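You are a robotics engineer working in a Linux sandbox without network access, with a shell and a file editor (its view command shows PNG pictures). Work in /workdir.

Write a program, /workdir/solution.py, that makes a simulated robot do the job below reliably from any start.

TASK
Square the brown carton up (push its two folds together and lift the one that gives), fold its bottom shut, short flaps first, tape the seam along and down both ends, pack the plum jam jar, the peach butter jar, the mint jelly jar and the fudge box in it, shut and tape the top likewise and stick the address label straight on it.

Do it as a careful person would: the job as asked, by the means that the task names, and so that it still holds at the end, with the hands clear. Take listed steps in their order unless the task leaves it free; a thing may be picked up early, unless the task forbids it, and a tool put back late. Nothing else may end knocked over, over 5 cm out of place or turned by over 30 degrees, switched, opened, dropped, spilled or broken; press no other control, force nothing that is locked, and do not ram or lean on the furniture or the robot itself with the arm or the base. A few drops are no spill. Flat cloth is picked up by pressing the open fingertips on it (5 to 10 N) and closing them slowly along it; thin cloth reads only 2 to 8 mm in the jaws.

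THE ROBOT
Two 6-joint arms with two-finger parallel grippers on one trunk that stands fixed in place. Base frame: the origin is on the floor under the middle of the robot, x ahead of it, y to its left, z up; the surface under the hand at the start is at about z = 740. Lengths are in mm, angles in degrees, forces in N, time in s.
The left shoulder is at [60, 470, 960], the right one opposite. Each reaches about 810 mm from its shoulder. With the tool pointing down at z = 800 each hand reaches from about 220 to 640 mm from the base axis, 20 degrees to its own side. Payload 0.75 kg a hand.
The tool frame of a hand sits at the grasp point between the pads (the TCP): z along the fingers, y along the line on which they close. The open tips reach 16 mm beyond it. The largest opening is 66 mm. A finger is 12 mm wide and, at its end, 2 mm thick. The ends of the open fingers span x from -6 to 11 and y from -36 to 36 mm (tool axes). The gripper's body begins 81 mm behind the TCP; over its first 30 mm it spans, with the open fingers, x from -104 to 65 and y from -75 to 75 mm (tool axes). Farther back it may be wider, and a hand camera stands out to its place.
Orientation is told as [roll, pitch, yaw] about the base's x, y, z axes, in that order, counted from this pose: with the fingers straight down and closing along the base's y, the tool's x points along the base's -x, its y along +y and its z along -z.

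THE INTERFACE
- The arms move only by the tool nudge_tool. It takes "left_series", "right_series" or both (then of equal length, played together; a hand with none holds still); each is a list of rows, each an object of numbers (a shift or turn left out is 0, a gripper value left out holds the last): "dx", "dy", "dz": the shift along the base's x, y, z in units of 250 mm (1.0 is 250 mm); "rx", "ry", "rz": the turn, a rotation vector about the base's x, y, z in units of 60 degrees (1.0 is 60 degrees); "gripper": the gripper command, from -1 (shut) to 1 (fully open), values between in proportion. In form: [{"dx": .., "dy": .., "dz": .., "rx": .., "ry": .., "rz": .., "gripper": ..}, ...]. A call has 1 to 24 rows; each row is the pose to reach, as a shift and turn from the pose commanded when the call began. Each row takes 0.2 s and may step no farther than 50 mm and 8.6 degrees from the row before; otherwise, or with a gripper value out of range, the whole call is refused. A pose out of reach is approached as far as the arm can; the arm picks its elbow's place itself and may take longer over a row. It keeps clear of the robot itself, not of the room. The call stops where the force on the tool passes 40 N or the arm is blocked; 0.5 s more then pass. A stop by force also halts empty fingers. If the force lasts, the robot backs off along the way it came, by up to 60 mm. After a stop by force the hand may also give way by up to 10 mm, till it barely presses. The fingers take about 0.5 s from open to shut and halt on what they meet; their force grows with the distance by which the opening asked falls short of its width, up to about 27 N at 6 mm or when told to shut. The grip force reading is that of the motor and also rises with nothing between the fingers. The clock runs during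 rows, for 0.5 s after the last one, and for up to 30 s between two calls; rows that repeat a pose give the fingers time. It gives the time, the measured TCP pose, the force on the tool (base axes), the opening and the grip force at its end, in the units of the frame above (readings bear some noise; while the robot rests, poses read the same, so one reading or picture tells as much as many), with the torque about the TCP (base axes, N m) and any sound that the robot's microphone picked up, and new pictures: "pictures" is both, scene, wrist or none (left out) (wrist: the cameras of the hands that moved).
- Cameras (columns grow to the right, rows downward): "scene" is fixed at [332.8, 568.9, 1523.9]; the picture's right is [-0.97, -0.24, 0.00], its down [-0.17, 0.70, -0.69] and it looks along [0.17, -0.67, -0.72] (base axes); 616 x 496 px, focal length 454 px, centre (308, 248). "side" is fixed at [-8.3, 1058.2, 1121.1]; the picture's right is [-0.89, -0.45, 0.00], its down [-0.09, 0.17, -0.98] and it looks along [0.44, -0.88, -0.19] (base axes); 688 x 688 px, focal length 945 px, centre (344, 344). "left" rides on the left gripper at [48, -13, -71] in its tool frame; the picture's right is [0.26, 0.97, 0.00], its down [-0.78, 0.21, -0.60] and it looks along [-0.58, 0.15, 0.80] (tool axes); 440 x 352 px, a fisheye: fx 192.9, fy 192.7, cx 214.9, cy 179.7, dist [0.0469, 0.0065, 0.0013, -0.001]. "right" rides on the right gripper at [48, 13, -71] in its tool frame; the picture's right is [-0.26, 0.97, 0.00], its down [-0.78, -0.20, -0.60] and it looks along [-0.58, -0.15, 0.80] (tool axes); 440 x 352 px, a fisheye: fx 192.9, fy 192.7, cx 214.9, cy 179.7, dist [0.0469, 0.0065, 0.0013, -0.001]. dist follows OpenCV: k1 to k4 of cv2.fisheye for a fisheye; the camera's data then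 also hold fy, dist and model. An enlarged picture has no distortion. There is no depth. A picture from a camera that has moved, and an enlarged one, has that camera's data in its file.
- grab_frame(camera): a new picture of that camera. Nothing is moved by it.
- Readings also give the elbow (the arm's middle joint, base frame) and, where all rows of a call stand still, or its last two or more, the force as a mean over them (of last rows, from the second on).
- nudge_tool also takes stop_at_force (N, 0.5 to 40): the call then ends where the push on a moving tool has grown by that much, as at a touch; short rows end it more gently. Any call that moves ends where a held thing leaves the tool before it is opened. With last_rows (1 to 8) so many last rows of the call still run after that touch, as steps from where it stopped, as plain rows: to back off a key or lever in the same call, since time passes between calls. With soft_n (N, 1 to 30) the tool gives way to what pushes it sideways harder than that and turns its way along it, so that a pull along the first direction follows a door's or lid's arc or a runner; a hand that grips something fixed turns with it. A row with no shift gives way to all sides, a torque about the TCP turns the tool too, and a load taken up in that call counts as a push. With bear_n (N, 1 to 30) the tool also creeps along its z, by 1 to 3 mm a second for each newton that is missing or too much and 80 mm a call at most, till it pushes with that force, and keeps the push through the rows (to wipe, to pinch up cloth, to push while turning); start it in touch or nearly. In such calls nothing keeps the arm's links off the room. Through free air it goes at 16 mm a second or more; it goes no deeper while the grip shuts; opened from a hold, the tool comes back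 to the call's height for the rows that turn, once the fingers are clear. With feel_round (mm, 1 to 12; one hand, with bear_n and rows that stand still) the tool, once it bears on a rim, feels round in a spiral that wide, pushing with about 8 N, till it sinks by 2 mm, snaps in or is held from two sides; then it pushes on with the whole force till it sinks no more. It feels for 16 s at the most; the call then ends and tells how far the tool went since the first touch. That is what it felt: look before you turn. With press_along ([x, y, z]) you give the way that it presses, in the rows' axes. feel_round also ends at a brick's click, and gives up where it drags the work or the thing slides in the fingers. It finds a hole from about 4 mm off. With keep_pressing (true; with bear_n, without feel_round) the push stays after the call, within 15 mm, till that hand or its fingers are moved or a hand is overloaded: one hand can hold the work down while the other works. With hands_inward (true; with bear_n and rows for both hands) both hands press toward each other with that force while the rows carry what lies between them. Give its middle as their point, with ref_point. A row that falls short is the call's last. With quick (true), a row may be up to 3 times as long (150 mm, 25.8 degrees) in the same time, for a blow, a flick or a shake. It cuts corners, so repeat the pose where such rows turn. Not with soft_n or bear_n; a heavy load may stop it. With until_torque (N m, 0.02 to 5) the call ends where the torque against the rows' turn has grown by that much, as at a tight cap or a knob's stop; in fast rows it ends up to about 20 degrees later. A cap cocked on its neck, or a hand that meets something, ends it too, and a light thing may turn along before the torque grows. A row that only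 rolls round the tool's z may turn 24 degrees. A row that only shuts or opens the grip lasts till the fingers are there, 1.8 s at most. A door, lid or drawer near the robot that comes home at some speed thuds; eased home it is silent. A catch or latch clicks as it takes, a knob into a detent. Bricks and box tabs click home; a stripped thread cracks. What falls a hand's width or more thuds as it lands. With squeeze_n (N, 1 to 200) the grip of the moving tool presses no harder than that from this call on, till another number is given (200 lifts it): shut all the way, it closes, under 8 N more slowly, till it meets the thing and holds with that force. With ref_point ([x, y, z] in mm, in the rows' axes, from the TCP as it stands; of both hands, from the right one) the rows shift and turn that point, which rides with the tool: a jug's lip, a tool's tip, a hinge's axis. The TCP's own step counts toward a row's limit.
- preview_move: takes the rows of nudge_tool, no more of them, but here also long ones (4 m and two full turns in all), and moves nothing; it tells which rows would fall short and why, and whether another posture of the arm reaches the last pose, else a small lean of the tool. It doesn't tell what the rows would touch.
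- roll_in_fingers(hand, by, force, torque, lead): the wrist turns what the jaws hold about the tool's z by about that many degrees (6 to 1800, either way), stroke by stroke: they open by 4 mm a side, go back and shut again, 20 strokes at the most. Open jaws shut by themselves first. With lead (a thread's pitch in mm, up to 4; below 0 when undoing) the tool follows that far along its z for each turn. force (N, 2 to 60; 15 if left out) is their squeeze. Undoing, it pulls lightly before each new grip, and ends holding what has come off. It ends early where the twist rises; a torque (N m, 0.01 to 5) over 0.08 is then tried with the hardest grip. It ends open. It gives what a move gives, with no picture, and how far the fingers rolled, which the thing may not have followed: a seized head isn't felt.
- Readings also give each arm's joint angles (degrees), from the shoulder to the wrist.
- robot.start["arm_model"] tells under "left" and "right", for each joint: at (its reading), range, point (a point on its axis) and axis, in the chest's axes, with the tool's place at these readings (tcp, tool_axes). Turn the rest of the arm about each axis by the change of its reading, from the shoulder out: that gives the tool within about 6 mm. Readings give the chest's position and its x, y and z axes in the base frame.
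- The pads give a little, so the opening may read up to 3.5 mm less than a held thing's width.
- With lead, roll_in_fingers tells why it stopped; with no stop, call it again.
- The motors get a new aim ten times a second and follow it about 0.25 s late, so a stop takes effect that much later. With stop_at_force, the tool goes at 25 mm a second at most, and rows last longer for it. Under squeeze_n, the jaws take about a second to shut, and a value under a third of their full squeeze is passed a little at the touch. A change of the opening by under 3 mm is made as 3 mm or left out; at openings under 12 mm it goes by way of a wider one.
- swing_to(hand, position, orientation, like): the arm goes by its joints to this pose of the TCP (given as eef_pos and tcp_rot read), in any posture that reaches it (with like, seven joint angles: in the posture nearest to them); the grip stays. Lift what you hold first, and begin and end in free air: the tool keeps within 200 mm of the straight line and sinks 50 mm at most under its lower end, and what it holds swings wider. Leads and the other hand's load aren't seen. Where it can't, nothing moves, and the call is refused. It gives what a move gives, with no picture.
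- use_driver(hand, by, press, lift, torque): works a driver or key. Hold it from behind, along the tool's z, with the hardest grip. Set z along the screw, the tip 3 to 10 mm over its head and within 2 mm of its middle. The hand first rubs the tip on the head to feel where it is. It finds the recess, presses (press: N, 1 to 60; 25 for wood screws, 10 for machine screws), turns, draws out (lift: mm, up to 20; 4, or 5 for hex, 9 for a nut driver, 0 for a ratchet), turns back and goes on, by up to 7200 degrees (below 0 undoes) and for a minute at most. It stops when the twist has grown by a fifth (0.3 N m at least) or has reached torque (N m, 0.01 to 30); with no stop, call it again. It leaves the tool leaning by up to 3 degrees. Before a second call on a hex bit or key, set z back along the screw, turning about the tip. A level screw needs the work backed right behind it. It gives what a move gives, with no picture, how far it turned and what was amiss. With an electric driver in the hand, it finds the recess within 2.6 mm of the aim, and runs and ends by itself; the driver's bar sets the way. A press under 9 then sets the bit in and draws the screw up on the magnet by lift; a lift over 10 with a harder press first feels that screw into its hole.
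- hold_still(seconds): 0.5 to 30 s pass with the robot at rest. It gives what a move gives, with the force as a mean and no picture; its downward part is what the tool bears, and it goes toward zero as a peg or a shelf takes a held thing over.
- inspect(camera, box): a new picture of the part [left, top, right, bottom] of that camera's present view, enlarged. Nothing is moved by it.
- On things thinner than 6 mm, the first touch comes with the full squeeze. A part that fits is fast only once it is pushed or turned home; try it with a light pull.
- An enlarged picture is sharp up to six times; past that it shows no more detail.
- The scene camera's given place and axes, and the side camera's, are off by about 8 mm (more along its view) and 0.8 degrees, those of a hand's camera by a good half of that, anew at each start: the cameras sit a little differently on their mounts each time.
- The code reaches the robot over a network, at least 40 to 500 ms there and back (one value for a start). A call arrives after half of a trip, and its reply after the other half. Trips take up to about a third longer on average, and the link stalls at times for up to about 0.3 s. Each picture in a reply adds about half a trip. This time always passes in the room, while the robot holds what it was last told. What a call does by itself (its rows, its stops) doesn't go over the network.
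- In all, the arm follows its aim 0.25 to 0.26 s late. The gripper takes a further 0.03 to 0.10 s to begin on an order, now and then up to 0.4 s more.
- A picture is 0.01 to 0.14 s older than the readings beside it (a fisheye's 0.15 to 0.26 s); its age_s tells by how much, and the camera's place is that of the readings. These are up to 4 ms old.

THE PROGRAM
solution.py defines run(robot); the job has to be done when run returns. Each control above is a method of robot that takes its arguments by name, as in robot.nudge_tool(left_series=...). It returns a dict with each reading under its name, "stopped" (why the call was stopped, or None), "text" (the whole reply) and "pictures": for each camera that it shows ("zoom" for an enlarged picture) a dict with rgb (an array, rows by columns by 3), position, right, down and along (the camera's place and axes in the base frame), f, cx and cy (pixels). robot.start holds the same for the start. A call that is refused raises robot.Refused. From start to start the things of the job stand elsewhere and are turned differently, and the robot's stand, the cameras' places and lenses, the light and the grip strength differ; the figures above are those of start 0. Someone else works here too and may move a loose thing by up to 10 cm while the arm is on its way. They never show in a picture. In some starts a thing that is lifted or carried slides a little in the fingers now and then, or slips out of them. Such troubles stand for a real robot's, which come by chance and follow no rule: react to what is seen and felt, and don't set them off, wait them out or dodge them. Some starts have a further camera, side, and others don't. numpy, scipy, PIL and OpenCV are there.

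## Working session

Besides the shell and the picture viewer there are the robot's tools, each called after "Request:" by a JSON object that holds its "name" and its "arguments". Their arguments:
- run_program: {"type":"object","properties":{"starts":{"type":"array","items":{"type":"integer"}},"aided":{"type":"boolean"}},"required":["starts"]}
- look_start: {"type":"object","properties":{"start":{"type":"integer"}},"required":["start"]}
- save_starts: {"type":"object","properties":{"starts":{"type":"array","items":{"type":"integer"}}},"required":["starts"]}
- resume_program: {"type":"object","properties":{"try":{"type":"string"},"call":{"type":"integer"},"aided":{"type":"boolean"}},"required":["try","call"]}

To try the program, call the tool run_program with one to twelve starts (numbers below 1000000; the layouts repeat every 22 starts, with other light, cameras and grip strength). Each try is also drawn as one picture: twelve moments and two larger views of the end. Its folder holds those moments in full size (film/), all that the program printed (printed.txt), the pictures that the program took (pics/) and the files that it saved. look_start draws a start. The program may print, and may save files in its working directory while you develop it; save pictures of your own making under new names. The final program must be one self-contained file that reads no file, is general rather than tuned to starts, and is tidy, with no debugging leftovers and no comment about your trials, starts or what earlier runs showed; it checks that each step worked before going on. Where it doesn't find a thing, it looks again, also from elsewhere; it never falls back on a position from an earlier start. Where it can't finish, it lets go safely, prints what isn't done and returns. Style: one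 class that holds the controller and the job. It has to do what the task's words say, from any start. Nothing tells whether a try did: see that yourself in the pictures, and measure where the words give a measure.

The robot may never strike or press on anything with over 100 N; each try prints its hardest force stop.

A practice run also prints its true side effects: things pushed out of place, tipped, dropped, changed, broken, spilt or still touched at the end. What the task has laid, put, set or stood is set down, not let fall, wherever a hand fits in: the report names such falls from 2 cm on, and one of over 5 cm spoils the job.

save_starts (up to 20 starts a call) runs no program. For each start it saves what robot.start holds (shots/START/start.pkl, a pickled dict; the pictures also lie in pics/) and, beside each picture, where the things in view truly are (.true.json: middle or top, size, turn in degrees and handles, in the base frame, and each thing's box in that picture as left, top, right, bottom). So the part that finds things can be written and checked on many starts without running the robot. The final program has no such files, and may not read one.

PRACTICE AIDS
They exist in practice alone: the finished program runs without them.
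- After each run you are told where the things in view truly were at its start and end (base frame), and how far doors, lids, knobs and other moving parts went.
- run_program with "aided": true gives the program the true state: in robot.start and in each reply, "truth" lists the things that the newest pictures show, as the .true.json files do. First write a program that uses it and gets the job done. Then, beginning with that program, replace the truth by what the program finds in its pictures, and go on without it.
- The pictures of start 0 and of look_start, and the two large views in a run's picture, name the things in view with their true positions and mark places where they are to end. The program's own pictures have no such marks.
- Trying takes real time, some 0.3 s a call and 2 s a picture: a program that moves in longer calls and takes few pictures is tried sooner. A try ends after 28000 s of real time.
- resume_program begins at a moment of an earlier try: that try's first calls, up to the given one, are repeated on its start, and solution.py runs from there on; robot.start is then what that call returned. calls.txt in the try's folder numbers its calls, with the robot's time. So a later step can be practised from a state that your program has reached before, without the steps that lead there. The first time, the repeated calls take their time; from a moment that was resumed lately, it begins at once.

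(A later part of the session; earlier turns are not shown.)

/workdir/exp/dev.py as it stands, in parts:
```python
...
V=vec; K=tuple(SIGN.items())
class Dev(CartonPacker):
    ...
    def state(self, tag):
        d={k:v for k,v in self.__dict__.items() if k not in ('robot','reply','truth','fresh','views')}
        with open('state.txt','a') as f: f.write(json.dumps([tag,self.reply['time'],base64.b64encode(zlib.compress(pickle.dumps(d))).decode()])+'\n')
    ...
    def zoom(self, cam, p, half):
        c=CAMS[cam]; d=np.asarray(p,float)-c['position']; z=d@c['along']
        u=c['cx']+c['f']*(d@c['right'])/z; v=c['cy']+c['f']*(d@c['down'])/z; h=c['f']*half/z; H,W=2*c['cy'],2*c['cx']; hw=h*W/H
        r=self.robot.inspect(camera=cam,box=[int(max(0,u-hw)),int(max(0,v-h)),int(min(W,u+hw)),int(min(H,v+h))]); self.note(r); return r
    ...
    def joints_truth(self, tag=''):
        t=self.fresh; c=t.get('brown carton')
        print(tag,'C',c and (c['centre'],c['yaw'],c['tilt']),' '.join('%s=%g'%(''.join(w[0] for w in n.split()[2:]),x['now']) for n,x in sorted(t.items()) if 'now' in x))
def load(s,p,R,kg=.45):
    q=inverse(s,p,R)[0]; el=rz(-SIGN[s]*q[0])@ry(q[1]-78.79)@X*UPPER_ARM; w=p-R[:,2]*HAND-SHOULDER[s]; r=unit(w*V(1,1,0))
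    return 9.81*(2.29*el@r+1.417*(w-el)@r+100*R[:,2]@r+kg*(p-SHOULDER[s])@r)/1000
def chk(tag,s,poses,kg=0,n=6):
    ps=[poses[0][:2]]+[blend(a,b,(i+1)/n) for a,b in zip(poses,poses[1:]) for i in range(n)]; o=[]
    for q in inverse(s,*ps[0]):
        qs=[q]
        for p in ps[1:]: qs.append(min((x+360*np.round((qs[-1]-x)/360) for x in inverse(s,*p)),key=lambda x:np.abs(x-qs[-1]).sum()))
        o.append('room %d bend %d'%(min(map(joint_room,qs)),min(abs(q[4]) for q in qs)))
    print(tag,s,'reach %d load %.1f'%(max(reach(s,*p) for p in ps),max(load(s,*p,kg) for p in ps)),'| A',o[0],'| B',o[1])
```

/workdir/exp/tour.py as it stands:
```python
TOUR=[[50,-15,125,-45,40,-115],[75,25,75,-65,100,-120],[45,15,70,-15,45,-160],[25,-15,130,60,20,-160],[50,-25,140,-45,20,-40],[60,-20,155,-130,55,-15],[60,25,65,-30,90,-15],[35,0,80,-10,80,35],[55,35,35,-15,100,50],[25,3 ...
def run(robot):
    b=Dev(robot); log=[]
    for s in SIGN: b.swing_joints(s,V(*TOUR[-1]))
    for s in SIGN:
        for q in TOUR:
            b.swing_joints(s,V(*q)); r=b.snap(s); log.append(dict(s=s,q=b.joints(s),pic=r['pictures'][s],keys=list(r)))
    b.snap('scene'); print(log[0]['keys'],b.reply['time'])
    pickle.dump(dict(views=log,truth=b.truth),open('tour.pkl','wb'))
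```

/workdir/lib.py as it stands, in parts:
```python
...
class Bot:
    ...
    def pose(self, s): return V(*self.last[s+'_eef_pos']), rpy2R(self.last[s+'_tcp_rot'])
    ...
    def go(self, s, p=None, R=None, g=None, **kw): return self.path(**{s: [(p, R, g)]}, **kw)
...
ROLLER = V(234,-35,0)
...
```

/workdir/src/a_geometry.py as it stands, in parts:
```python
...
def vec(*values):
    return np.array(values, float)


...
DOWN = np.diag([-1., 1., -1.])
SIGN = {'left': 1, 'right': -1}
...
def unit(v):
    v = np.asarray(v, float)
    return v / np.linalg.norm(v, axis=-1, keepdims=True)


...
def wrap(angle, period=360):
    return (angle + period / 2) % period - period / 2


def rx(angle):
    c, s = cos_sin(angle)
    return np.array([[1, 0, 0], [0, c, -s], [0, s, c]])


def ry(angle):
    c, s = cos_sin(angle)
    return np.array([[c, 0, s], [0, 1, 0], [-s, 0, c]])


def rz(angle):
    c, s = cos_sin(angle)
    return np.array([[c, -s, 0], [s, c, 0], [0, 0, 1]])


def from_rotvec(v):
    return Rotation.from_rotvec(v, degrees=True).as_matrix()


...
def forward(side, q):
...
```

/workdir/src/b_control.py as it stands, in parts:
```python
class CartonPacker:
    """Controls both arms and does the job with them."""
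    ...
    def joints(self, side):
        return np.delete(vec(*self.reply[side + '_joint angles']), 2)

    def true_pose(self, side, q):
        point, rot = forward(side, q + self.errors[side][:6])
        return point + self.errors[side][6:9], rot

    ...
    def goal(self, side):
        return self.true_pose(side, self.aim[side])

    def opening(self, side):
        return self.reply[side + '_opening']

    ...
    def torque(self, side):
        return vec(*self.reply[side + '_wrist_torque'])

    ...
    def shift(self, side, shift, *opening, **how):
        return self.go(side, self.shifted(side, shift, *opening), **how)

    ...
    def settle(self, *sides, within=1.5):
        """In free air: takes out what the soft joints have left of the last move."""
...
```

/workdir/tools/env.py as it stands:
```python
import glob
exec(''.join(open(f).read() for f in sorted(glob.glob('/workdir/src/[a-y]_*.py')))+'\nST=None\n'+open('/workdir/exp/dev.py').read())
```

View /workdir/view/a.jpg

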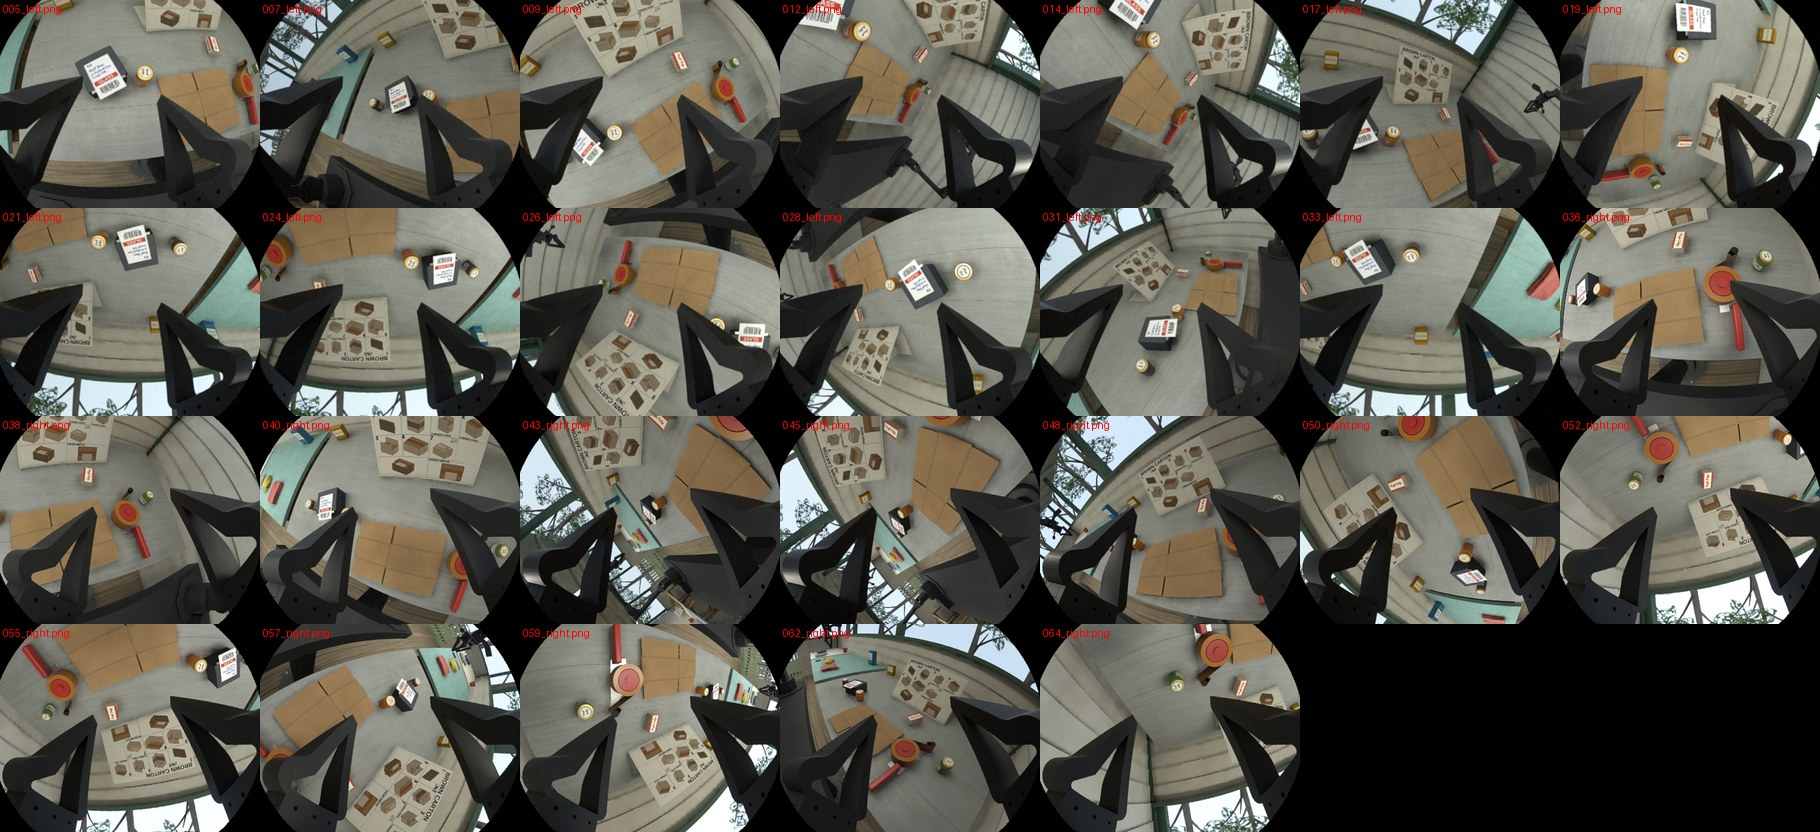

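```bash
cd /workdir && cat > src/c_calibrate.py <<'E'
    # ------------------------------------------------------------------ cameras

    def look(self, side):
        """A picture from a hand's camera, with the joint angles it was taken at."""
        view = dict(self.robot.grab_frame(camera=side)['pictures'][side])
        view['side'], view['joints'] = side, self.joints(side)
        point, rot = forward(side, view['joints'])
        view['mount'] = (rot.T @ (view['position'] - point),
                         rot.T @ np.c_[view['right'], view['down'], view['along']])
        return self.place_camera(view)

    def place_camera(self, view):
        error = self.errors[view['side']]
        point, rot = self.true_pose(view['side'], view['joints'])
        view['eye'] = point + rot @ (view['mount'][0] + error[9:12])
        view['axes'] = rot @ from_rotvec(error[12:]) @ view['mount'][1]
        return view

    @staticmethod
    def lens(view, angle):
        """Picture radius, in focal lengths, of a ray `angle` radians off the fisheye's axis."""
        return angle * np.polyval([*view['dist'][::-1], 1], angle * angle)

    def rays(self, view, pixels):
        """Directions, in the camera's axes, that these pixels look along."""
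        flat = (np.asarray(pixels, float) - (view['cx'], view['cy'])) / (view['f'], view['fy'])
        radius = np.linalg.norm(flat, axis=-1, keepdims=True) + 1e-9
        angles = np.linspace(0, 1.6, 800)
        angle = np.interp(radius, self.lens(view, angles), angles)
        return np.concatenate([flat / radius * np.sin(angle), np.cos(angle)], -1)

    def project(self, view, points):
        local = (points - view['eye']) @ view['axes']
        radius = np.linalg.norm(local[..., :2], axis=-1, keepdims=True) + 1e-9
        scale = self.lens(view, np.arctan2(radius, local[..., 2:])) / radius
        return local[..., :2] * scale * (view['f'], view['fy']) + (view['cx'], view['cy'])

    def match_features(self, views):
        """Rays to the same spots from pairs of views: (view, view, ray, ray), as arrays."""
        sift = cv2.SIFT_create(700, contrastThreshold=.015, enable_precise_upscale=True)
        found = []
        for view in views:
            points, marks = sift.detectAndCompute(
                cv2.cvtColor(view['rgb'], cv2.COLOR_RGB2GRAY), None)
            small = [i for i, point in enumerate(points) if point.size < 12]
            marks = np.sqrt(marks[small] / marks[small].sum(1, keepdims=True))
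            found.append((self.rays(view, [points[i].pt for i in small]), marks))
        matches = []
        for i, (rays_i, marks_i) in enumerate(found):
            for j, (rays_j, marks_j) in enumerate(found[:i]):
                unlike = 1 - marks_i @ marks_j.T
                best = unlike.argmin(1)
                least, second = np.partition(unlike, 1, axis=1)[:, :2].T
                on_fingers = np.linalg.norm(rays_i - rays_j[best], axis=1) < .02
                good = ((least < .55 * second) & ~on_fingers
                        & (unlike.argmin(0)[best] == np.arange(len(best))))
                matches += [(i, j, rays_i[k], rays_j[best[k]]) for k in np.flatnonzero(good)]
        return [np.array(column) for column in zip(*matches)]

    def calibrate(self, views):
        """Finds the errors of joints and camera mounts with which all views agree."""
        first, second, rays_a, rays_b = self.match_features(views)
        spread = np.tile(vec(1, .5, .5, 3, 2, 1, 3, 3, 1.5, 3, 3, 3, .3, .3, .3), 2)

        def misses(x):
            self.errors = {'left': x[:15].copy(), 'right': x[15:].copy()}
            eyes = np.array([self.place_camera(view)['eye'] for view in views])
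            axes = np.array([view['axes'] for view in views])
            a = np.einsum('nij,nj->ni', axes[first], rays_a)
            b = np.einsum('nij,nj->ni', axes[second], rays_b)
            base = unit(eyes[second] - eyes[first])
            across_a, across_b = np.cross(base, a), np.cross(base, b)
            size = np.sqrt((across_a**2 + across_b**2).sum(1) + .01)
            return (across_a * b).sum(1) / size * views[0]['f']

        x = np.zeros(30)
        for gate, scale in ((25, 5), (6, 1.5), (2, .5)):
            kept = np.abs(misses(x)) < gate

            def residuals(x):
                soft = np.sqrt(np.log1p((misses(x)[kept] / scale)**2))
                return np.r_[np.copysign(soft, misses(x)[kept]) * .5, x / spread]
            x = least_squares(residuals, x, x_scale=spread, ftol=1e-4).x
        return np.count_nonzero(np.abs(misses(x)) < 1)

E
cat > tools/tcal.py <<'E'
exec(open('/workdir/tools/env.py').read())
np.set_printoptions(precision=2)
def offline(): 
    b=CartonPacker.__new__(CartonPacker); b.errors={s:np.zeros(15) for s in SIGN}; return b
def tour(b,s):
    d=pickle.load(open(f'/workdir/data/tour{s}.pkl','rb')); vs=[]
    for r in d['views']:
        v=dict(r['pic']); v['side'],v['joints']=r['s'],r['q']; p,R=forward(r['s'],r['q'])
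        v['mount']=R.T@(v['position']-p),R.T@np.c_[v['right'],v['down'],v['along']]; vs.append(b.place_camera(v))
    return vs,d['truth']
if __name__=='__main__':
    z=np.load('/workdir/data/z.npy'); out={}
    REF={(n,s):z[12+15*i:27+15*i] for i,(n,s) in enumerate((n,s) for n in (11,3,7,9) for s in SIGN)}
    for n in (2,3,7,9,11,14):
        b=offline(); vs,t=tour(b,n); t0=time.time(); k=b.calibrate(vs); print(n,'inliers',k,'%.1fs'%(time.time()-t0)); out[n]=b.errors
        for s in SIGN:
            print(' ',s[0],b.errors[s][:6],b.errors[s][6:9].round(1),b.errors[s][9:12].round(1),b.errors[s][12:])
            if (n,s) in REF: print('   ',REF[n,s][:6],REF[n,s][12:].round(1))
    pickle.dump(out,open('/workdir/data/errors.pkl','wb'))
E
python3 tools/fitcal.py >/dev/null; python3 tools/tcal.py
```

```text
2 inliers 7802 6.0s
  l [-0.23 -0.14  0.58 -0.56  2.48  0.13] [1.1 4.7 4.6] [ 1.8  5.3 -6.3] [ 0.32 -0.12 -0.07]
  r [ 1.69 -0.26 -0.25 -2.25 -0.77 -1.46] [-1.1 -4.7 -4.6] [ -4.   -0.1 -12. ] [ 0.17  0.44 -0.13]
3 inliers 5114 5.0s
  l [ 0.15  0.22 -0.21 -0.56  1.13 -2.47] [-0.8  8.7 -0.7] [ 0.7  4.6 -7.1] [-0.21 -0.17  0.18]
    [ 0.19  0.67 -0.51 -0.71  1.14 -0.28] [ 0.1 -1.   0. ]
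  r [-1.25  0.07 -0.17  5.24  0.96  5.07] [ 0.8 -8.7  0.7] [-0.9  0.3 -6.8] [ 0.12 -0.29  0.45]
    [-1.61 -0.07  0.01  5.08  0.31 -1.11] [ 0.5 -4.1 -1. ]
7 inliers 10574 3.8s
  l [-0.56 -0.04  0.01  3.21 -0.35  0.47] [ 0.9 -0.3  0.9] [ 0.9 -0.1 -2.3] [-0.08  0.02 -0.06]
    [-0.92 -0.22  0.45  3.19 -0.55 -0.46] [-0.7  3.   0.4]
  r [ 1.13 -0.1   0.25 -4.65  0.51 -1.67] [-0.9  0.3 -0.9] [-3.3  3.  -0.4] [-0.12  0.39 -0.2 ]
    [ 1.45  0.37 -0.09 -4.83  0.6  -0.28] [0.7 3.4 0.2]
9 inliers 9187 4.2s
  l [ 0.47  0.12 -0.32 -2.17  3.24 -5.71] [-0.1  2.2 -1.1] [0.8 7.4 1.9] [ 0.17 -0.11  0.48]
    [ 1.01  0.51 -0.44 -2.43  2.92  0.31] [ 7.   0.8 -0.1]
  r [ 0.28 -0.2   0.18  1.83 -0.48  0.09] [ 0.1 -2.2  1.1] [-2.1 -5.1 -0.3] [-0.09 -0.4   0.06]
    [-0.49 -0.32  0.41  1.72 -0.6  -0.18] [-1.4 -1.9 -1.4]
11 inliers 8029 4.1s
  l [ 0.57  0.19 -0.5  -1.08 -0.1   1.26] [ 0.1  4.  -0.8] [ 6.1  4.8 -5.1] [ 0.16  0.06 -0.18]
    [ 0.29 -0.11 -0.15 -1.29  0.09  1.01] [-2.2 -2.4 -1.2]
  r [ 0.77 -0.06  0.38 -1.41 -2.2   1.03] [-0.1 -4.   0.8] [ 2.   2.2 -4.4] [ 0.3  -0.17  0.09]
    [ 0.42  0.35  0.3  -1.46 -2.19  0.62] [-6.9  1.4  2.1]
14 inliers 5527 4.3s
  l [ 1.03 -0.77  0.36 -0.66 -0.58  2.57] [-0.5  7.   0.4] [-2.3  0.9 -8.1] [-0.24 -0.35 -0.24]
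  r [ 0.14 -0.28 -0.04 -0.57  1.96  2.56] [ 0.5 -7.  -0.4] [ 0.5 -4.8  3. ] [0.01 0.05 0.26]
```

```bash
cd /workdir && sed -i 's/vec(1, .5, .5, 3, 2, 1, 3, 3, 1.5, 3, 3, 3, .3, .3, .3)/vec(1, .4, .4, 3, 2, 3, 2, 2, 1, 4, 4, 4, .3, .3, .3)/' src/c_calibrate.py && cat > /tmp/t2.py <<'E'
exec(open('/workdir/tools/tcal.py').read().split("if __name__")[0])
for n in (2,3,7,9,11,14):
    b=offline(); vs,t=tour(b,n); b.calibrate(vs); first,second,ra,rb=b.match_features(vs)
    sides=np.array([v['side']=='right' for v in vs]).astype(int)
    spread=np.r_[np.tile(vec(1,.4,.4,3,2,3,2,2,1,4,4,4,.3,.3,.3),2),np.tile([2,2,2,2],2)]
    def fix(r,sd,y):
        th=np.arccos(r[:,2]); f=r[:,:2]/np.sin(th)[:,None]*th[:,None]; y=y.reshape(2,4)[sd]
        f=f*(1+y[:,:1]/100+y[:,3:]/100*th[:,None]**2)+y[:,1:3]/193; th=np.linalg.norm(f,axis=1); return np.c_[f/th[:,None]*np.sin(th)[:,None],np.cos(th)]
    def misses(x,full=False):
        b.errors={'left':x[:15].copy(),'right':x[15:30].copy()}
        eyes=np.array([b.place_camera(v)['eye'] for v in vs]); axes=np.array([v['axes'] for v in vs])
        A=np.einsum('nij,nj->ni',axes[first],fix(ra,sides[first],x[30:])); B=np.einsum('nij,nj->ni',axes[second],fix(rb,sides[second],x[30:]))
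        base=unit(eyes[second]-eyes[first]); aa,ab=np.cross(base,A),np.cross(base,B)
        m=(aa*B).sum(1)/np.sqrt((aa**2+ab**2).sum(1)+.01)*193
        if full:
            c=np.cross(A,B); tt=(np.cross(eyes[second]-eyes[first],B)*c).sum(1)/(c*c).sum(1); return m,eyes[first]+A*tt[:,None],np.linalg.norm(c,axis=1)
        return m
    x=np.r_[b.errors['left'],b.errors['right'],np.zeros(8)]; kept=abs(misses(x))<2
    def rep(x):
        m,P,c=misses(x,True); l=V(*t['address label']['centre']); ok=(abs(m)<.7)&(c>.35)&(np.linalg.norm((P-l)[:,:2],axis=1)<45)&(abs(P[:,2]-815)<25)
        print(n,'med %.3f'%np.median(abs(m[kept])),'label z %.1f'%np.median(P[ok,2]),ok.sum(),'base',x[6:9].round(1),'cam',x[9:12].round(1),x[24:27].round(1),x[30:])
    rep(x)
    def res(x):
        m=misses(x)[kept]; return np.r_[np.copysign(np.sqrt(np.log1p((m/.5)**2)),m)*.5,x/spread]
    x=least_squares(res,x,x_scale=spread,ftol=1e-5).x; rep(x)
E
python3 /tmp/t2.py
```

```text
2 med 0.433 label z 817.7 76 base [0.5 3.4 3.4] cam [ 1.8  5.4 -6.7] [ -3.7   0.  -12. ] [0. 0. 0. 0. 0. 0. 0. 0.]
2 med 0.425 label z 818.7 79 base [0.5 3.6 3.6] cam [ 1.3  6.  -5. ] [ -2.7   0.1 -12.5] [ 0.06  0.37  0.03  0.41 -0.72 -0.46  0.22  0.98]
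3 med 0.488 label z 817.9 27 base [-0.4  6.7 -0.3] cam [ 0.7  4.5 -7.1] [-0.6  0.  -7.8] [0. 0. 0. 0. 0. 0. 0. 0.]
3 med 0.474 label z 817.6 28 base [-0.4  6.7 -0.8] cam [ 0.5  4.1 -7. ] [-2.3 -1.8 -4.8] [ 0.03  1.13  0.26 -0.06  0.23  2.01  0.62 -0.18]
7 med 0.184 label z 815.8 194 base [ 0.4 -0.2  0.8] cam [ 1.  -0.1 -2.4] [-3.3  3.1 -0.4] [0. 0. 0. 0. 0. 0. 0. 0.]
7 med 0.178 label z 815.8 196 base [ 0.4 -0.5  0.6] cam [ 1.2 -0.3 -2.9] [-2.4  3.2 -1.4] [-0.21  0.48 -0.16  0.16 -0.45 -0.16 -0.2   0.4 ]
9 med 0.308 label z 816.2 347 base [-0.   2.  -0.9] cam [0.7 7.1 1.9] [-2.2 -5.2 -0.4] [0. 0. 0. 0. 0. 0. 0. 0.]
9 med 0.300 label z 815.8 360 base [-0.1  1.6 -1. ] cam [1.7 7.1 0.2] [-0.9 -4.8 -1.7] [-0.65 -0.33 -1.13  0.48 -0.61 -0.07  0.55  0.54]
11 med 0.267 label z 815.7 72 base [ 0.1  3.4 -0.7] cam [ 6.2  4.9 -5.1] [ 2.2  2.2 -4.4] [0. 0. 0. 0. 0. 0. 0. 0.]
11 med 0.251 label z 815.3 72 base [ 0.   3.1 -0.9] cam [ 7.   5.  -6.9] [ 1.6  1.6 -3.8] [-0.48 -0.6  -0.46  0.19 -0.21  0.33 -0.12  0.61]
14 med 0.549 label z 815.4 189 base [-0.2  5.3  0.2] cam [-2.4  1.  -8.5] [ 0.5 -4.9  3.3] [0. 0. 0. 0. 0. 0. 0. 0.]
14 med 0.513 label z 815.8 172 base [-0.3  4.7 -0.1] cam [ -0.6   1.5 -10.9] [ 2.3 -4.7 -0.2] [-0.65 -0.23  0.46  0.16 -1.27 -0.07 -0.85  1.26]
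```

```bash
cd /workdir && cat > /tmp/t3.py <<'E'
exec(open('/workdir/tools/tcal.py').read().split("if __name__")[0])
for n in (2,7,14):
    b=offline(); vs,t=tour(b,n)
    print(n,np.array([np.linalg.norm(v['mount'][0]-np.median([w['mount'][0] for w in vs if w['side']==v['side']],0)) for v in vs]).round(1),[v.get('age_s') for v in vs[:4]])
E
python3 /tmp/t3.py; head -12 runs/047_start2/calls.txt | cut -c1-150
```

```text
2 [0.9 1.  1.3 1.3 0.5 1.1 0.9 0.5 0.6 0.6 0.7 1.3 0.2 1.3 0.6 1.3 1.2 1.  0.9 1.1 0.9 1.3 1.2 1.8 0.7 0.7] [0.192, 0.189, 0.21, 0.197]
7 [0.2 0.7 0.  1.6 0.7 0.7 0.6 0.9 1.6 1.2 2.1 1.  1.2 1.3 0.3 1.5 2.  1.2 0.7 1.  1.5 1.  0.7 1.6 1.5 0.8] [0.166, 0.154, 0.176, 0.152]
14 [0.4 1.  0.7 0.5 0.2 0.5 0.4 0.3 0.9 0.9 1.  0.7 0.5 1.2 1.2 1.6 0.9 0.8 0.6 1.1 0.9 0.7 1.2 1.1 0.6 1.5] [0.254, 0.244, 0.248, 0.251]
1 1.6 s swing_to
2 3.1 s swing_to
3 5.3 s swing_to
4 5.4 s grab_frame
5 7.4 s swing_to
6 7.5 s grab_frame
7 9.4 s swing_to
8 9.4 s grab_frame
9 11.7 s swing_to
10 11.8 s grab_frame
11 14.7 s swing_to
12 14.8 s grab_frame
```

```bash
cd /workdir && python3 - <<'E'
import re
f='/workdir/src/c_calibrate.py'; s=open(f).read()
s=s.replace("""        view = dict(self.robot.grab_frame""","""        self.reply = self.robot.hold_still(seconds=.5)
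        view = dict(self.robot.grab_frame""")
open(f,'w').write(s)
E
sed -i 's/b.swing_joints(s,V(\*q)); r=/b.swing_joints(s,V(*q)); b.reply=robot.hold_still(seconds=.5); r=/; s/print(log\[0\]\[.keys.\],b.reply\[.time.\])/pass/' exp/tour.py && ./mk exp/tour.py
```

```text
(no output)
```

Request:
{"name": "run_program", "arguments": {"starts": [2,3,14], "aided": true}}

```text
start 2: the program ran to its end; ended at 90 s after 81 calls; force stops 0; side effects: none; picture: runs/048_start2/film.png
truly, at the start (base frame, mm): brown carton middle [465.0, 82.0, 742.0], turned -90.0 degrees; plum jam jar middle [665.0, 209.0, 773.0], turned -21.0 degrees; brown carton inside top [423.0, 82.0, 816.0], turned -90.0 degrees; peach butter jar middle [664.0, 446.0, 773.0], turned -117.0 degrees; mint jelly jar middle [583.0, -393.0, 773.0], turned -55.0 degrees; fudge box middle [712.0, -365.0, 760.0], turned 94.0 degrees; address label middle [415.0, 380.0, 815.0], turned -90.0 degrees; brown carton left bottom flap middle [384.0, 110.0, 748.0], turned to 0.0 degrees (shut 90.0, open 0.0); label feeder middle [441.0, 380.0, 777.0], turned -90.0 degrees; brown carton left wall middle [465.0, 110.0, 748.0], turned to 2.0 degrees (shut 90.0, open 0.0); brown carton front bottom flap middle [380.0, 82.0, 742.0], turned to 0.0 degrees (shut 90.0, open 0.0); brown carton left top flap middle [546.0, 110.0, 748.0], turned to 0.0 degrees (shut 90.0, open 0.0); brown carton front top flap middle [550.0, 82.0, 742.0], turned to 0.0 degrees (shut 90.0, open 0.0); brown carton back bottom flap middle [380.0, -62.0, 751.0], turned to 0.0 degrees (shut 90.0, open 0.0); brown carton back wall middle [465.0, -62.0, 751.0], turned to 178.0 degrees (shut 90.0, open 0.0);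 brown carton right bottom flap middle [384.0, -90.0, 744.0], turned to -0.0 degrees (shut 90.0, open 0.0)
truly, at the end (base frame, mm): brown carton middle [465.0, 82.0, 742.0], turned -90.0 degrees; plum jam jar middle [665.0, 209.0, 773.0], turned -21.0 degrees; brown carton inside top [423.0, 82.0, 816.0], turned -90.0 degrees; peach butter jar middle [664.0, 446.0, 773.0], turned -117.0 degrees; mint jelly jar middle [583.0, -393.0, 773.0], turned -55.0 degrees; fudge box middle [712.0, -365.0, 760.0], turned 94.0 degrees; address label middle [415.0, 380.0, 815.0], turned -90.0 degrees; label feeder middle [441.0, 380.0, 777.0], turned -90.0 degrees; red tape gun middle [489.0, -263.0, 769.0], turned 6.0 degrees
truly, parts that move: brown carton left bottom flap turns from 90 (shut) to 0 (open) degrees: 0 at the start, 0 to 0 on the way, 0 at the end; brown carton left wall turns from 90 (shut) to 0 (open) degrees: 2 at the start, 2 to 2 on the way, 2 at the end; brown carton front bottom flap turns from 90 (shut) to 0 (open) degrees: 0 at the start, 0 to 0 on the way, 0 at the end; brown carton left top flap turns from 90 (shut) to 0 (open) degrees: 0 at the start, 0 to 0 on the way, 0 at the end; brown carton front top flap turns from 90 (shut) to 0 (open) degrees: 0 at the start, 0 to 0 on the way, 0 at the end; brown carton back bottom flap turns from 90 (shut) to 0 (open) degrees: 0 at the start, 0 to 0 on the way, 0 at the end; brown carton back wall turns from 90 (shut) to 0 (open) degrees: 178 at the start, 178 to 178 on the way, 178 at the end; brown carton right bottom flap turns from 90 (shut) to 0 (open) degrees: -0 at the start, -0 to -0 on the way, -0 at the end

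start 3: the program ran to its end; ended at 88 s after 81 calls; force stops 0; side effects: none; picture: runs/048_start3/film.png
truly, at the start (base frame, mm): brown carton middle [419.0, 161.0, 742.0], turned -101.0 degrees; plum jam jar middle [563.0, 370.0, 773.0], turned 15.0 degrees; brown carton inside top [378.0, 169.0, 816.0], turned -101.0 degrees; peach butter jar middle [584.0, 476.0, 773.0], turned -104.0 degrees; mint jelly jar middle [501.0, -444.0, 773.0], turned -145.0 degrees; fudge box middle [684.0, -348.0, 760.0], turned -18.0 degrees; address label middle [407.0, 449.0, 815.0], turned -56.0 degrees; brown carton left bottom flap middle [345.0, 204.0, 748.0], turned to 0.0 degrees (shut 90.0, open 0.0); brown carton front bottom flap middle [336.0, 177.0, 742.0], turned to 0.0 degrees (shut 90.0, open 0.0); brown carton left wall middle [424.0, 189.0, 748.0], turned to 2.0 degrees (shut 90.0, open 0.0); brown carton left top flap middle [504.0, 173.0, 748.0], turned to 0.0 degrees (shut 90.0, open 0.0); brown carton front top flap middle [503.0, 146.0, 742.0], turned to 0.0 degrees (shut 90.0, open 0.0); brown carton back bottom flap middle [309.0, 35.0, 751.0], turned to 0.0 degrees (shut 90.0, open 0.0); label feeder middle [428.0, 463.0, 777.0], turned -56.0 degrees; brown carton back wall middle [392.0, 19.0, 751.0], turned to 178.0 degrees (shut 90.0, open 0.0); brown carton back top flap middle [476.0, 3.0, 751.0], turned to 0.0 degrees (shut 90.0, open 0.0)
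truly, at the end (base frame, mm): brown carton middle [419.0, 161.0, 742.0], turned -101.0 degrees; plum jam jar middle [563.0, 370.0, 773.0], turned 15.0 degrees; brown carton inside top [378.0, 169.0, 816.0], turned -101.0 degrees; peach butter jar middle [584.0, 476.0, 773.0], turned -104.0 degrees; mint jelly jar middle [501.0, -444.0, 773.0], turned -145.0 degrees; fudge box middle [684.0, -348.0, 760.0], turned -18.0 degrees; address label middle [407.0, 449.0, 815.0], turned -56.0 degrees; label feeder middle [428.0, 463.0, 777.0], turned -56.0 degrees; red tape gun middle [439.0, -213.0, 769.0], turned 6.0 degrees; brown carton left bottom flap middle [345.0, 204.0, 748.0], turned to 0.0 degrees (shut 90.0, open 0.0); brown carton left wall middle [424.0, 189.0, 748.0], turned to 2.0 degrees (shut 90.0, open 0.0); brown carton front bottom flap middle [336.0, 177.0, 742.0], turned to 0.0 degrees (shut 90.0, open 0.0)
truly, parts that move: brown carton left bottom flap turns from 90 (shut) to 0 (open) degrees: 0 at the start, 0 to 0 on the way, 0 at the end; brown carton front bottom flap turns from 90 (shut) to 0 (open) degrees: 0 at the start, 0 to 0 on the way, 0 at the end; brown carton left wall turns from 90 (shut) to 0 (open) degrees: 2 at the start, 2 to 2 on the way, 2 at the end; brown carton left top flap turns from 90 (shut) to 0 (open) degrees: 0 at the start, 0 to 0 on the way, 0 at the end; brown carton front top flap turns from 90 (shut) to 0 (open) degrees: 0 at the start, 0 to 0 on the way, 0 at the end; brown carton back bottom flap turns from 90 (shut) to 0 (open) degrees: 0 at the start, 0 to 0 on the way, 0 at the end; brown carton back wall turns from 90 (shut) to 0 (open) degrees: 178 at the start, 178 to 178 on the way, 178 at the end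; brown carton back top flap turns from 90 (shut) to 0 (open) degrees: 0 at the start, 0 to 0 on the way, 0 at the end

start 14: the program ran to its end; ended at 90 s after 81 calls; force stops 0; side effects: none; picture: runs/048_start14/film.png
truly, at the start (base frame, mm): brown carton middle [386.0, 21.0, 742.0], turned 20.0 degrees; plum jam jar middle [642.0, 171.0, 773.0], turned -117.0 degrees; brown carton inside top [400.0, -19.0, 816.0], turned 20.0 degrees; peach butter jar middle [588.0, 284.0, 773.0], turned 141.0 degrees; mint jelly jar middle [664.0, -423.0, 773.0], turned -89.0 degrees; fudge box middle [474.0, -163.0, 760.0], turned 59.0 degrees; address label middle [354.0, 247.0, 815.0], turned -72.0 degrees; brown carton left bottom flap middle [387.0, -65.0, 748.0], turned to 0.0 degrees (shut 90.0, open 0.0); brown carton left wall middle [360.0, 11.0, 748.0], turned to 2.0 degrees (shut 90.0, open 0.0); brown carton front bottom flap middle [415.0, -59.0, 742.0], turned to 0.0 degrees (shut 90.0, open 0.0); brown carton left top flap middle [332.0, 88.0, 748.0], turned to 0.0 degrees (shut 90.0, open 0.0); brown carton front top flap middle [357.0, 101.0, 742.0], turned to 0.0 degrees (shut 90.0, open 0.0); red tape gun middle [439.0, -313.0, 769.0], turned 6.0 degrees; brown carton back bottom flap middle [551.0, -10.0, 751.0], turned to 0.0 degrees (shut 90.0, open 0.0); brown carton back wall middle [522.0, 70.0, 751.0], turned to 178.0 degrees (shut 90.0, open 0.0)
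truly, at the end (base frame, mm): brown carton middle [386.0, 21.0, 742.0], turned 20.0 degrees; plum jam jar middle [642.0, 171.0, 773.0], turned -117.0 degrees; brown carton inside top [400.0, -19.0, 816.0], turned 20.0 degrees; peach butter jar middle [588.0, 284.0, 773.0], turned 141.0 degrees; mint jelly jar middle [664.0, -423.0, 773.0], turned -89.0 degrees; fudge box middle [474.0, -163.0, 760.0], turned 59.0 degrees; address label middle [354.0, 247.0, 815.0], turned -72.0 degrees; red tape gun middle [439.0, -313.0, 769.0], turned 6.0 degrees; label feeder middle [379.0, 255.0, 777.0], turned -72.0 degrees
truly, parts that move: brown carton left bottom flap turns from 90 (shut) to 0 (open) degrees: 0 at the start, 0 to 0 on the way, 0 at the end; brown carton left wall turns from 90 (shut) to 0 (open) degrees: 2 at the start, 2 to 2 on the way, 2 at the end; brown carton front bottom flap turns from 90 (shut) to 0 (open) degrees: 0 at the start, 0 to 0 on the way, 0 at the end; brown carton left top flap turns from 90 (shut) to 0 (open) degrees: 0 at the start, 0 to 0 on the way, 0 at the end; brown carton front top flap turns from 90 (shut) to 0 (open) degrees: 0 at the start, 0 to 0 on the way, 0 at the end; brown carton back bottom flap turns from 90 (shut) to 0 (open) degrees: 0 at the start, 0 to 0 on the way, 0 at the end; brown carton back wall turns from 90 (shut) to 0 (open) degrees: 178 at the start, 178 to 178 on the way, 178 at the end; brown carton back top flap turns from 90 (shut) to 0 (open) degrees: 0 at the start, 0 to 0 on the way, 0 at the end
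```

```bash
cd /workdir && for s in 2 3 14; do cp runs/048_start$s/tour.pkl data/tour$s.pkl; done; sed -i 's/(2,3,7,9,11,14)/(2,3,14)/' /tmp/t2.py; python3 /tmp/t2.py; python3 tools/tcal.py | head -8
```

```text
2 med 0.205 label z 815.3 124 base [0.5 0.  2.1] cam [1.3 5.1 0.3] [-3.3 -0.7 -4.7] [0. 0. 0. 0. 0. 0. 0. 0.]
2 med 0.197 label z 815.2 124 base [ 0.5 -0.4  2. ] cam [ 1.5  4.9 -0.9] [-1.5  0.3 -8.2] [-0.31  0.21 -0.71  0.16 -0.88 -0.22 -0.59  0.39]
3 med 0.175 label z 812.6 138 base [-0.4  0.5 -0.7] cam [-1.9  3.  -0.9] [ 2.4  0.3 -3. ] [0. 0. 0. 0. 0. 0. 0. 0.]
3 med 0.168 label z 812.8 134 base [-0.4  0.4 -0.9] cam [-1.9  2.6 -1.1] [ 3.   0.4 -4.1] [-0.12  0.7   0.06  0.11 -0.32  0.35 -0.35  0.2 ]
14 med 0.195 label z 816.4 298 base [-0.3  0.3 -1.4] cam [-3.   1.9  0.2] [-1.7 -2.8 11. ] [0. 0. 0. 0. 0. 0. 0. 0.]
14 med 0.190 label z 816.0 302 base [-0.3  0.2 -1.3] cam [-2.1  1.2 -1.5] [-1.3 -2.6 10.4] [-0.54  0.73  0.25  0.26 -0.29 -0.26 -0.13  0.25]
2 inliers 8642 5.2s
  l [-0.45  0.17  0.23 -0.64  2.33  0.24] [0.5 0.  2.1] [1.3 5.1 0.3] [ 0.25 -0.2  -0.02]
  r [ 1.53  0.09 -0.35 -2.31 -0.98 -1.72] [-0.5 -0.  -2.1] [-3.3 -0.7 -4.7] [ 0.22  0.39 -0.02]
3 inliers 7648 4.2s
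  l [ 0.04  0.65 -0.67 -0.67  1.02 -2.52] [-0.4  0.5 -0.7] [-1.9  3.  -0.9] [-0.34 -0.06  0.02]
    [ 0.19  0.67 -0.51 -0.71  1.14 -0.28] [ 0.1 -1.   0. ]
  r [-1.6   0.35 -0.25  4.98  0.32  5.48] [ 0.4 -0.5  0.7] [ 2.4  0.3 -3. ] [0.19 0.23 0.06]
    [-1.61 -0.07  0.01  5.08  0.31 -1.11] [ 0.5 -4.1 -1. ]
```

```bash
cd /workdir && python3 - <<'E'
s=open('/workdir/mk').read()
s=s.replace("print('ST=',repr(st))","""if isinstance(st,dict):
    import pickle,zlib,base64,numpy as np
    st=base64.b64encode(zlib.compress(pickle.dumps(dict(errors=pickle.load(open('/workdir/data/errors.pkl','rb'))[int(s)],aim={k:np.array(v[:6]) for k,v in st.items()},play={k:np.array(v[6:]) for k,v in st.items()})))).decode()
print('ST=',repr(st))""")
open('/workdir/mk','w').write(s)
E
cat >> exp/dev.py <<'E'
RG=rz(180)@DOWN; ROLLER=V(234,-35,0)
def gunR(al,az=0): return rz(az)@ry(al)@rx(90)
def gun_truth(b,G0):
    t=b.fresh.get('red tape gun')
    if not t: return None
    H=V(*t['handles'][0]); d=V(*t['centre'])-H
    def f(x):
        G=Rotation.from_rotvec(x).as_matrix()@G0
        return np.r_[G@V(94.3,17.2,0)-d,(math.degrees(math.acos(G[2,2]))-t['tilt'])*1.5,x*.5]
    r=least_squares(f,V(.01,.01,.01)); return H,Rotation.from_rotvec(r.x).as_matrix()@G0
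def work_truth(b,az):
    t=b.fresh['brown carton']; C=V(*t['centre'])+rz(t['yaw']+90)@V(74.5,0,50); a=wrap(t['yaw']-az,180)+az
    return C,rz(a),a
E
cat > exp/e22.py <<'E'
C=V(444.8,1.2,911); AZ=-17; W=rz(AZ); GR=V(52,0,0)
def P(x,z,al,tw=0,y=0):
    G=gunR(al,AZ); return C+W@V(x,y,z)+G@(GR-ROLLER),gunR(al+tw,AZ)@RG
def run(robot):
    b=Dev(robot)
    def step(*L,v=25,see=None):
        b.go('right',*[P(*l) for l in L],speed=v,turn=15); x,z,al=L[-1][:3]; s=''
        if see:
            b.zoom(see,C+W@V(x,0,0),110); g=gun_truth(b,gunR(al,AZ))
            if g: s='true %s a%.0f gr%s c%s'%(np.round(W.T@(g[0]+g[1]@ROLLER-C)),math.degrees(math.asin(-g[1][2,0])),np.round(g[1].T@(b.pose('right')[0]-g[0])),b.fresh['brown carton']['centre'][:2])
        print(L[-1],'t%.2f'%(b.torque('right')@W[:,1]),'e',np.round(W.T@(b.pose('right')[0]-b.goal('right')[0])),'o%.0f'%b.opening('right'),s)
    step((135,-42,84),v=60); b.settle('right'); step((135,-42,84),see='scene'); print(b.trim['right'])
    step((116,-42,84),(110,-42,84,22),see='scene'); step((110,-2,84,22),see='scene'); step((116,-2,84,0),see='scene')
    step((116,18,82),(95,18,80),(95,2,78),see='scene'); step((45,2,78),see='scene')
    b.state('top')
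    lp=b.goal('left'); b.go('left',(lp[0]+V(0,0,50),lp[1]),(lp[0]+W@V(0,68,50),lp[1]),(lp[0]+W@V(0,68,0),lp[1]),speed=50)
    step((0,2,78),(-40,2,62),v=40,see='scene'); step((-75,2,40,-15),(-98,2,32,-20),see='side'); b.state('edge')
    step((-98,15,30),(-122,15,30),(-122,-10,30),see='side'); step((-110,-10,30,-20),see='side'); step((-110,-50,30,-20),see='side')
    b.state('down')
    for al,tw in ((38,-15),(44,-10),(50,-5)): step((-112,-50,al,tw),see='side')
    step((-150,-50,48),(-150,50,48),v=60); b.shift('left',V(0,0,70)); b.shift('left',V(30,100,0)); step((0,120,45),v=100)
    b.state('cut'); b.zoom('scene',C,150); b.zoom('side',C,150); b.joints_truth()
E
./mk exp/e22.py 2 44 ready; python3 - <<'E'
exec(open('/workdir/tools/env.py').read()+open('/workdir/exp/e22.py').read())
g={}; exec(open('/workdir/lib.py').read(),g); print(np.abs(g['gunR'](70,-17)-gunR(70,-17)).max())
chk('t','right',[P(135,-42,84),P(110,-42,84,22),P(110,-2,84,22),P(116,18,82),P(45,2,78),P(-98,2,32,-20),P(-110,-50,30,-20),P(-150,50,48)],.45); print(P(-110,-50,30,-20)[0])
E
```

```text
1.1102230246251565e-16
t right reach 534 load 13.0 | A room -87 bend 26 | B room 29 bend 26
[205.6  74.3 982.3]resume /workdir/runs/044_start2 102
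```

Request:
{"name": "resume_program", "arguments": {"try": "runs/044_start2", "call": 102, "aided": true}}

```text
start 2: the program ran to its end; ended at 210 s after 39 calls; force stops 0; side effects: parcel gun is still touched; picture: runs/049_start2/film.png
truly, at the start (base frame, mm): brown carton middle [465.0, 82.0, 742.0], turned -90.0 degrees; plum jam jar middle [665.0, 209.0, 773.0], turned -21.0 degrees; brown carton inside top [423.0, 82.0, 816.0], turned -90.0 degrees; peach butter jar middle [664.0, 446.0, 773.0], turned -117.0 degrees; mint jelly jar middle [583.0, -393.0, 773.0], turned -55.0 degrees; fudge box middle [712.0, -365.0, 760.0], turned 94.0 degrees; address label middle [415.0, 380.0, 815.0], turned -90.0 degrees; brown carton left bottom flap middle [384.0, 110.0, 748.0], turned to 0.0 degrees (shut 90.0, open 0.0); label feeder middle [441.0, 380.0, 777.0], turned -90.0 degrees; brown carton left wall middle [465.0, 110.0, 748.0], turned to 2.0 degrees (shut 90.0, open 0.0); brown carton front bottom flap middle [380.0, 82.0, 742.0], turned to 0.0 degrees (shut 90.0, open 0.0); brown carton left top flap middle [546.0, 110.0, 748.0], turned to 0.0 degrees (shut 90.0, open 0.0); brown carton front top flap middle [550.0, 82.0, 742.0], turned to 0.0 degrees (shut 90.0, open 0.0); brown carton back bottom flap middle [380.0, -62.0, 751.0], turned to 0.0 degrees (shut 90.0, open 0.0); brown carton back wall middle [465.0, -62.0, 751.0], turned to 178.0 degrees (shut 90.0, open 0.0); brown carton right bottom flap middle [384.0, -90.0, 744.0], turned to -0.0 degrees (shut 90.0, open 0.0)
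truly, at the end (base frame, mm): brown carton middle [333.0, -36.0, 861.0], turned -19.0 degrees; plum jam jar middle [665.0, 209.0, 773.0], turned -21.0 degrees; brown carton inside top [357.0, 34.0, 904.0], turned -19.0 degrees; peach butter jar middle [664.0, 446.0, 773.0], turned -117.0 degrees; mint jelly jar middle [583.0, -393.0, 773.0], turned -55.0 degrees; fudge box middle [712.0, -365.0, 760.0], turned 94.0 degrees; address label middle [415.0, 380.0, 815.0], turned -90.0 degrees; red tape gun middle [404.0, 3.0, 1159.0], turned -12.0 degrees; brown carton back wall middle [381.0, 104.0, 861.0], turned to 90.3 degrees (shut 90.0, open 0.0); brown carton back bottom flap middle [370.0, 69.0, 909.0], turned to 90.5 degrees (shut 90.0, open 0.0); brown carton right bottom flap middle [419.0, 13.0, 904.0], turned to 93.3 degrees (shut 90.0, open 0.0); brown carton left bottom flap middle [296.0, 55.0, 904.0], turned to 92.6 degrees (shut 90.0, open 0.0); brown carton right wall middle [454.0, 1.0, 861.0], turned to 89.7 degrees (shut 90.0, open 0.0); brown carton front bottom flap middle [345.0, -1.0, 909.0], turned to 90.5 degrees (shut 90.0, open 0.0); brown carton back top flap middle [381.0, 104.0, 776.0], turned to 0.2 degrees (shut 90.0, open 0.0); brown carton left wall middle [261.0, 67.0, 861.0], turned to 89.7 degrees (shut 90.0, open 0.0)
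truly, parts that move: brown carton left bottom flap turns from 90 (shut) to 0 (open) degrees: 0 at the start, 0 to 93.5 on the way, 92.6 at the end; brown carton left wall turns from 90 (shut) to 0 (open) degrees: 2 at the start, 2 to 89.8 on the way, 89.7 at the end; brown carton front bottom flap turns from 90 (shut) to 0 (open) degrees: 0 at the start, 0 to 90.6 on the way, 90.5 at the end; brown carton left top flap turns from 90 (shut) to 0 (open) degrees: 0 at the start, 0 to 0 on the way, 0 at the end; brown carton front top flap turns from 90 (shut) to 0 (open) degrees: 0 at the start, 0 to 0 on the way, 0 at the end; brown carton back bottom flap turns from 90 (shut) to 0 (open) degrees: 0 at the start, 0 to 90.5 on the way, 90.5 at the end; brown carton back wall turns from 90 (shut) to 0 (open) degrees: 178 at the start, 90.2 to 178 on the way, 90.3 at the end; brown carton right bottom flap turns from 90 (shut) to 0 (open) degrees: -0 at the start, -0 to 93.3 on the way, 93.3 at the end
(135, -42, 84) t0.08 e [  1.   0. -13.] o22 
(135, -42, 84) t0.11 e [ 2. -1. -1.] o22 true [141.  -9. -48.] a84 gr[ 46.  -4. -12.] c[423.0, -70.0]
[ 0.1  1.4  0.3 -0.5  0.1  0.1]
  ! ['heard: rip']
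(110, -42, 84, 22) t-1.08 e [10. -5.  0.] o26 true [114. -11. -48.] a86 gr[ 44.  -3. -13.] c[423.0, -70.0]
  ! ['heard: rip']
(110, -2, 84, 22) t-0.89 e [10. -5. -3.] o26 true [115.  -9. -13.] a86 gr[ 43.  -4. -12.] c[423.0, -70.0]
(116, -2, 84, 0) t0.12 e [ 2. -3.  6.] o22 true [128.  -5.  -8.] a82 gr[ 40.  -4. -12.] c[423.0, -70.0]
(95, 2, 78) t-0.29 e [ 5. -4.  7.] o22 true [113.  -5.  -3.] a76 gr[ 39.  -3. -11.] c[423.0, -70.0]
(45, 2, 78) t-0.86 e [14. -6.  0.] o24 true [115.  -7.  -4.] a63 gr[ 37.  -3. -11.] c[423.0, -70.0]
  ! ['heard: rip']
  ! ['heard: snap, rip, rip']
(-40, 2, 62) t-0.26 e [ 2. -3. 17.] o23 true [-5. 10. 13.] a55 gr[ 33.  -3. -10.] c[333.0, -36.0]
(-98, 2, 32, -20) t0.41 e [ 3. -1.  8.] o22 true [-42.   9.  54.] a14 gr[30. -1. -8.] c[333.0, -36.0]
  ! ['heard: snap, rip']
(-122, -10, 30) t-0.69 e [-2. -1. 20.] o22 true [-96.  15.  11.] a26 gr[30. -2. -7.] c[333.0, -36.0]
  ! ['heard: snap']
(-110, -10, 30, -20) t0.39 e [ 3. -1. 11.] o22 true [-54.   6.  49.] a12 gr[30. -2. -8.] c[333.0, -36.0]
(-110, -50, 30, -20) t-0.01 e [ 2.  0. 11.] o22 true [-53.  10.  12.] a10 gr[30. -1. -8.] c[333.0, -36.0]
  ! ['heard: rip']
(-112, -50, 38, -15) t-0.65 e [ 2.  1. 20.] o22 true [-50.  11.  13.] a19 gr[30. -2. -8.] c[333.0, -36.0]
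(-112, -50, 44, -10) t-0.81 e [-1. -0. 26.] o23 true [-49.  12.  12.] a25 gr[30. -2. -8.] c[333.0, -36.0]
(-112, -50, 50, -5) t-0.94 e [-2. -1. 32.] o24 true [-46.   9.  12.] a31 gr[31. -3. -8.] c[333.0, -36.0]
  ! ['heard: rip']
(-150, 50, 48) t0.31 e [ 1. -2.  6.] o22 
  ! ['heard: snap']
(0, 120, 45) t0.34 e [ 1. -3.  9.] o22 
 C ([333.0, -36.0, 861.0], -19.0, 90) bbf=90.5 btf=0.2 bw=90.3 fbf=90.5 lbf=92.6 lw=89.7 rbf=93.3 rw=89.7
```

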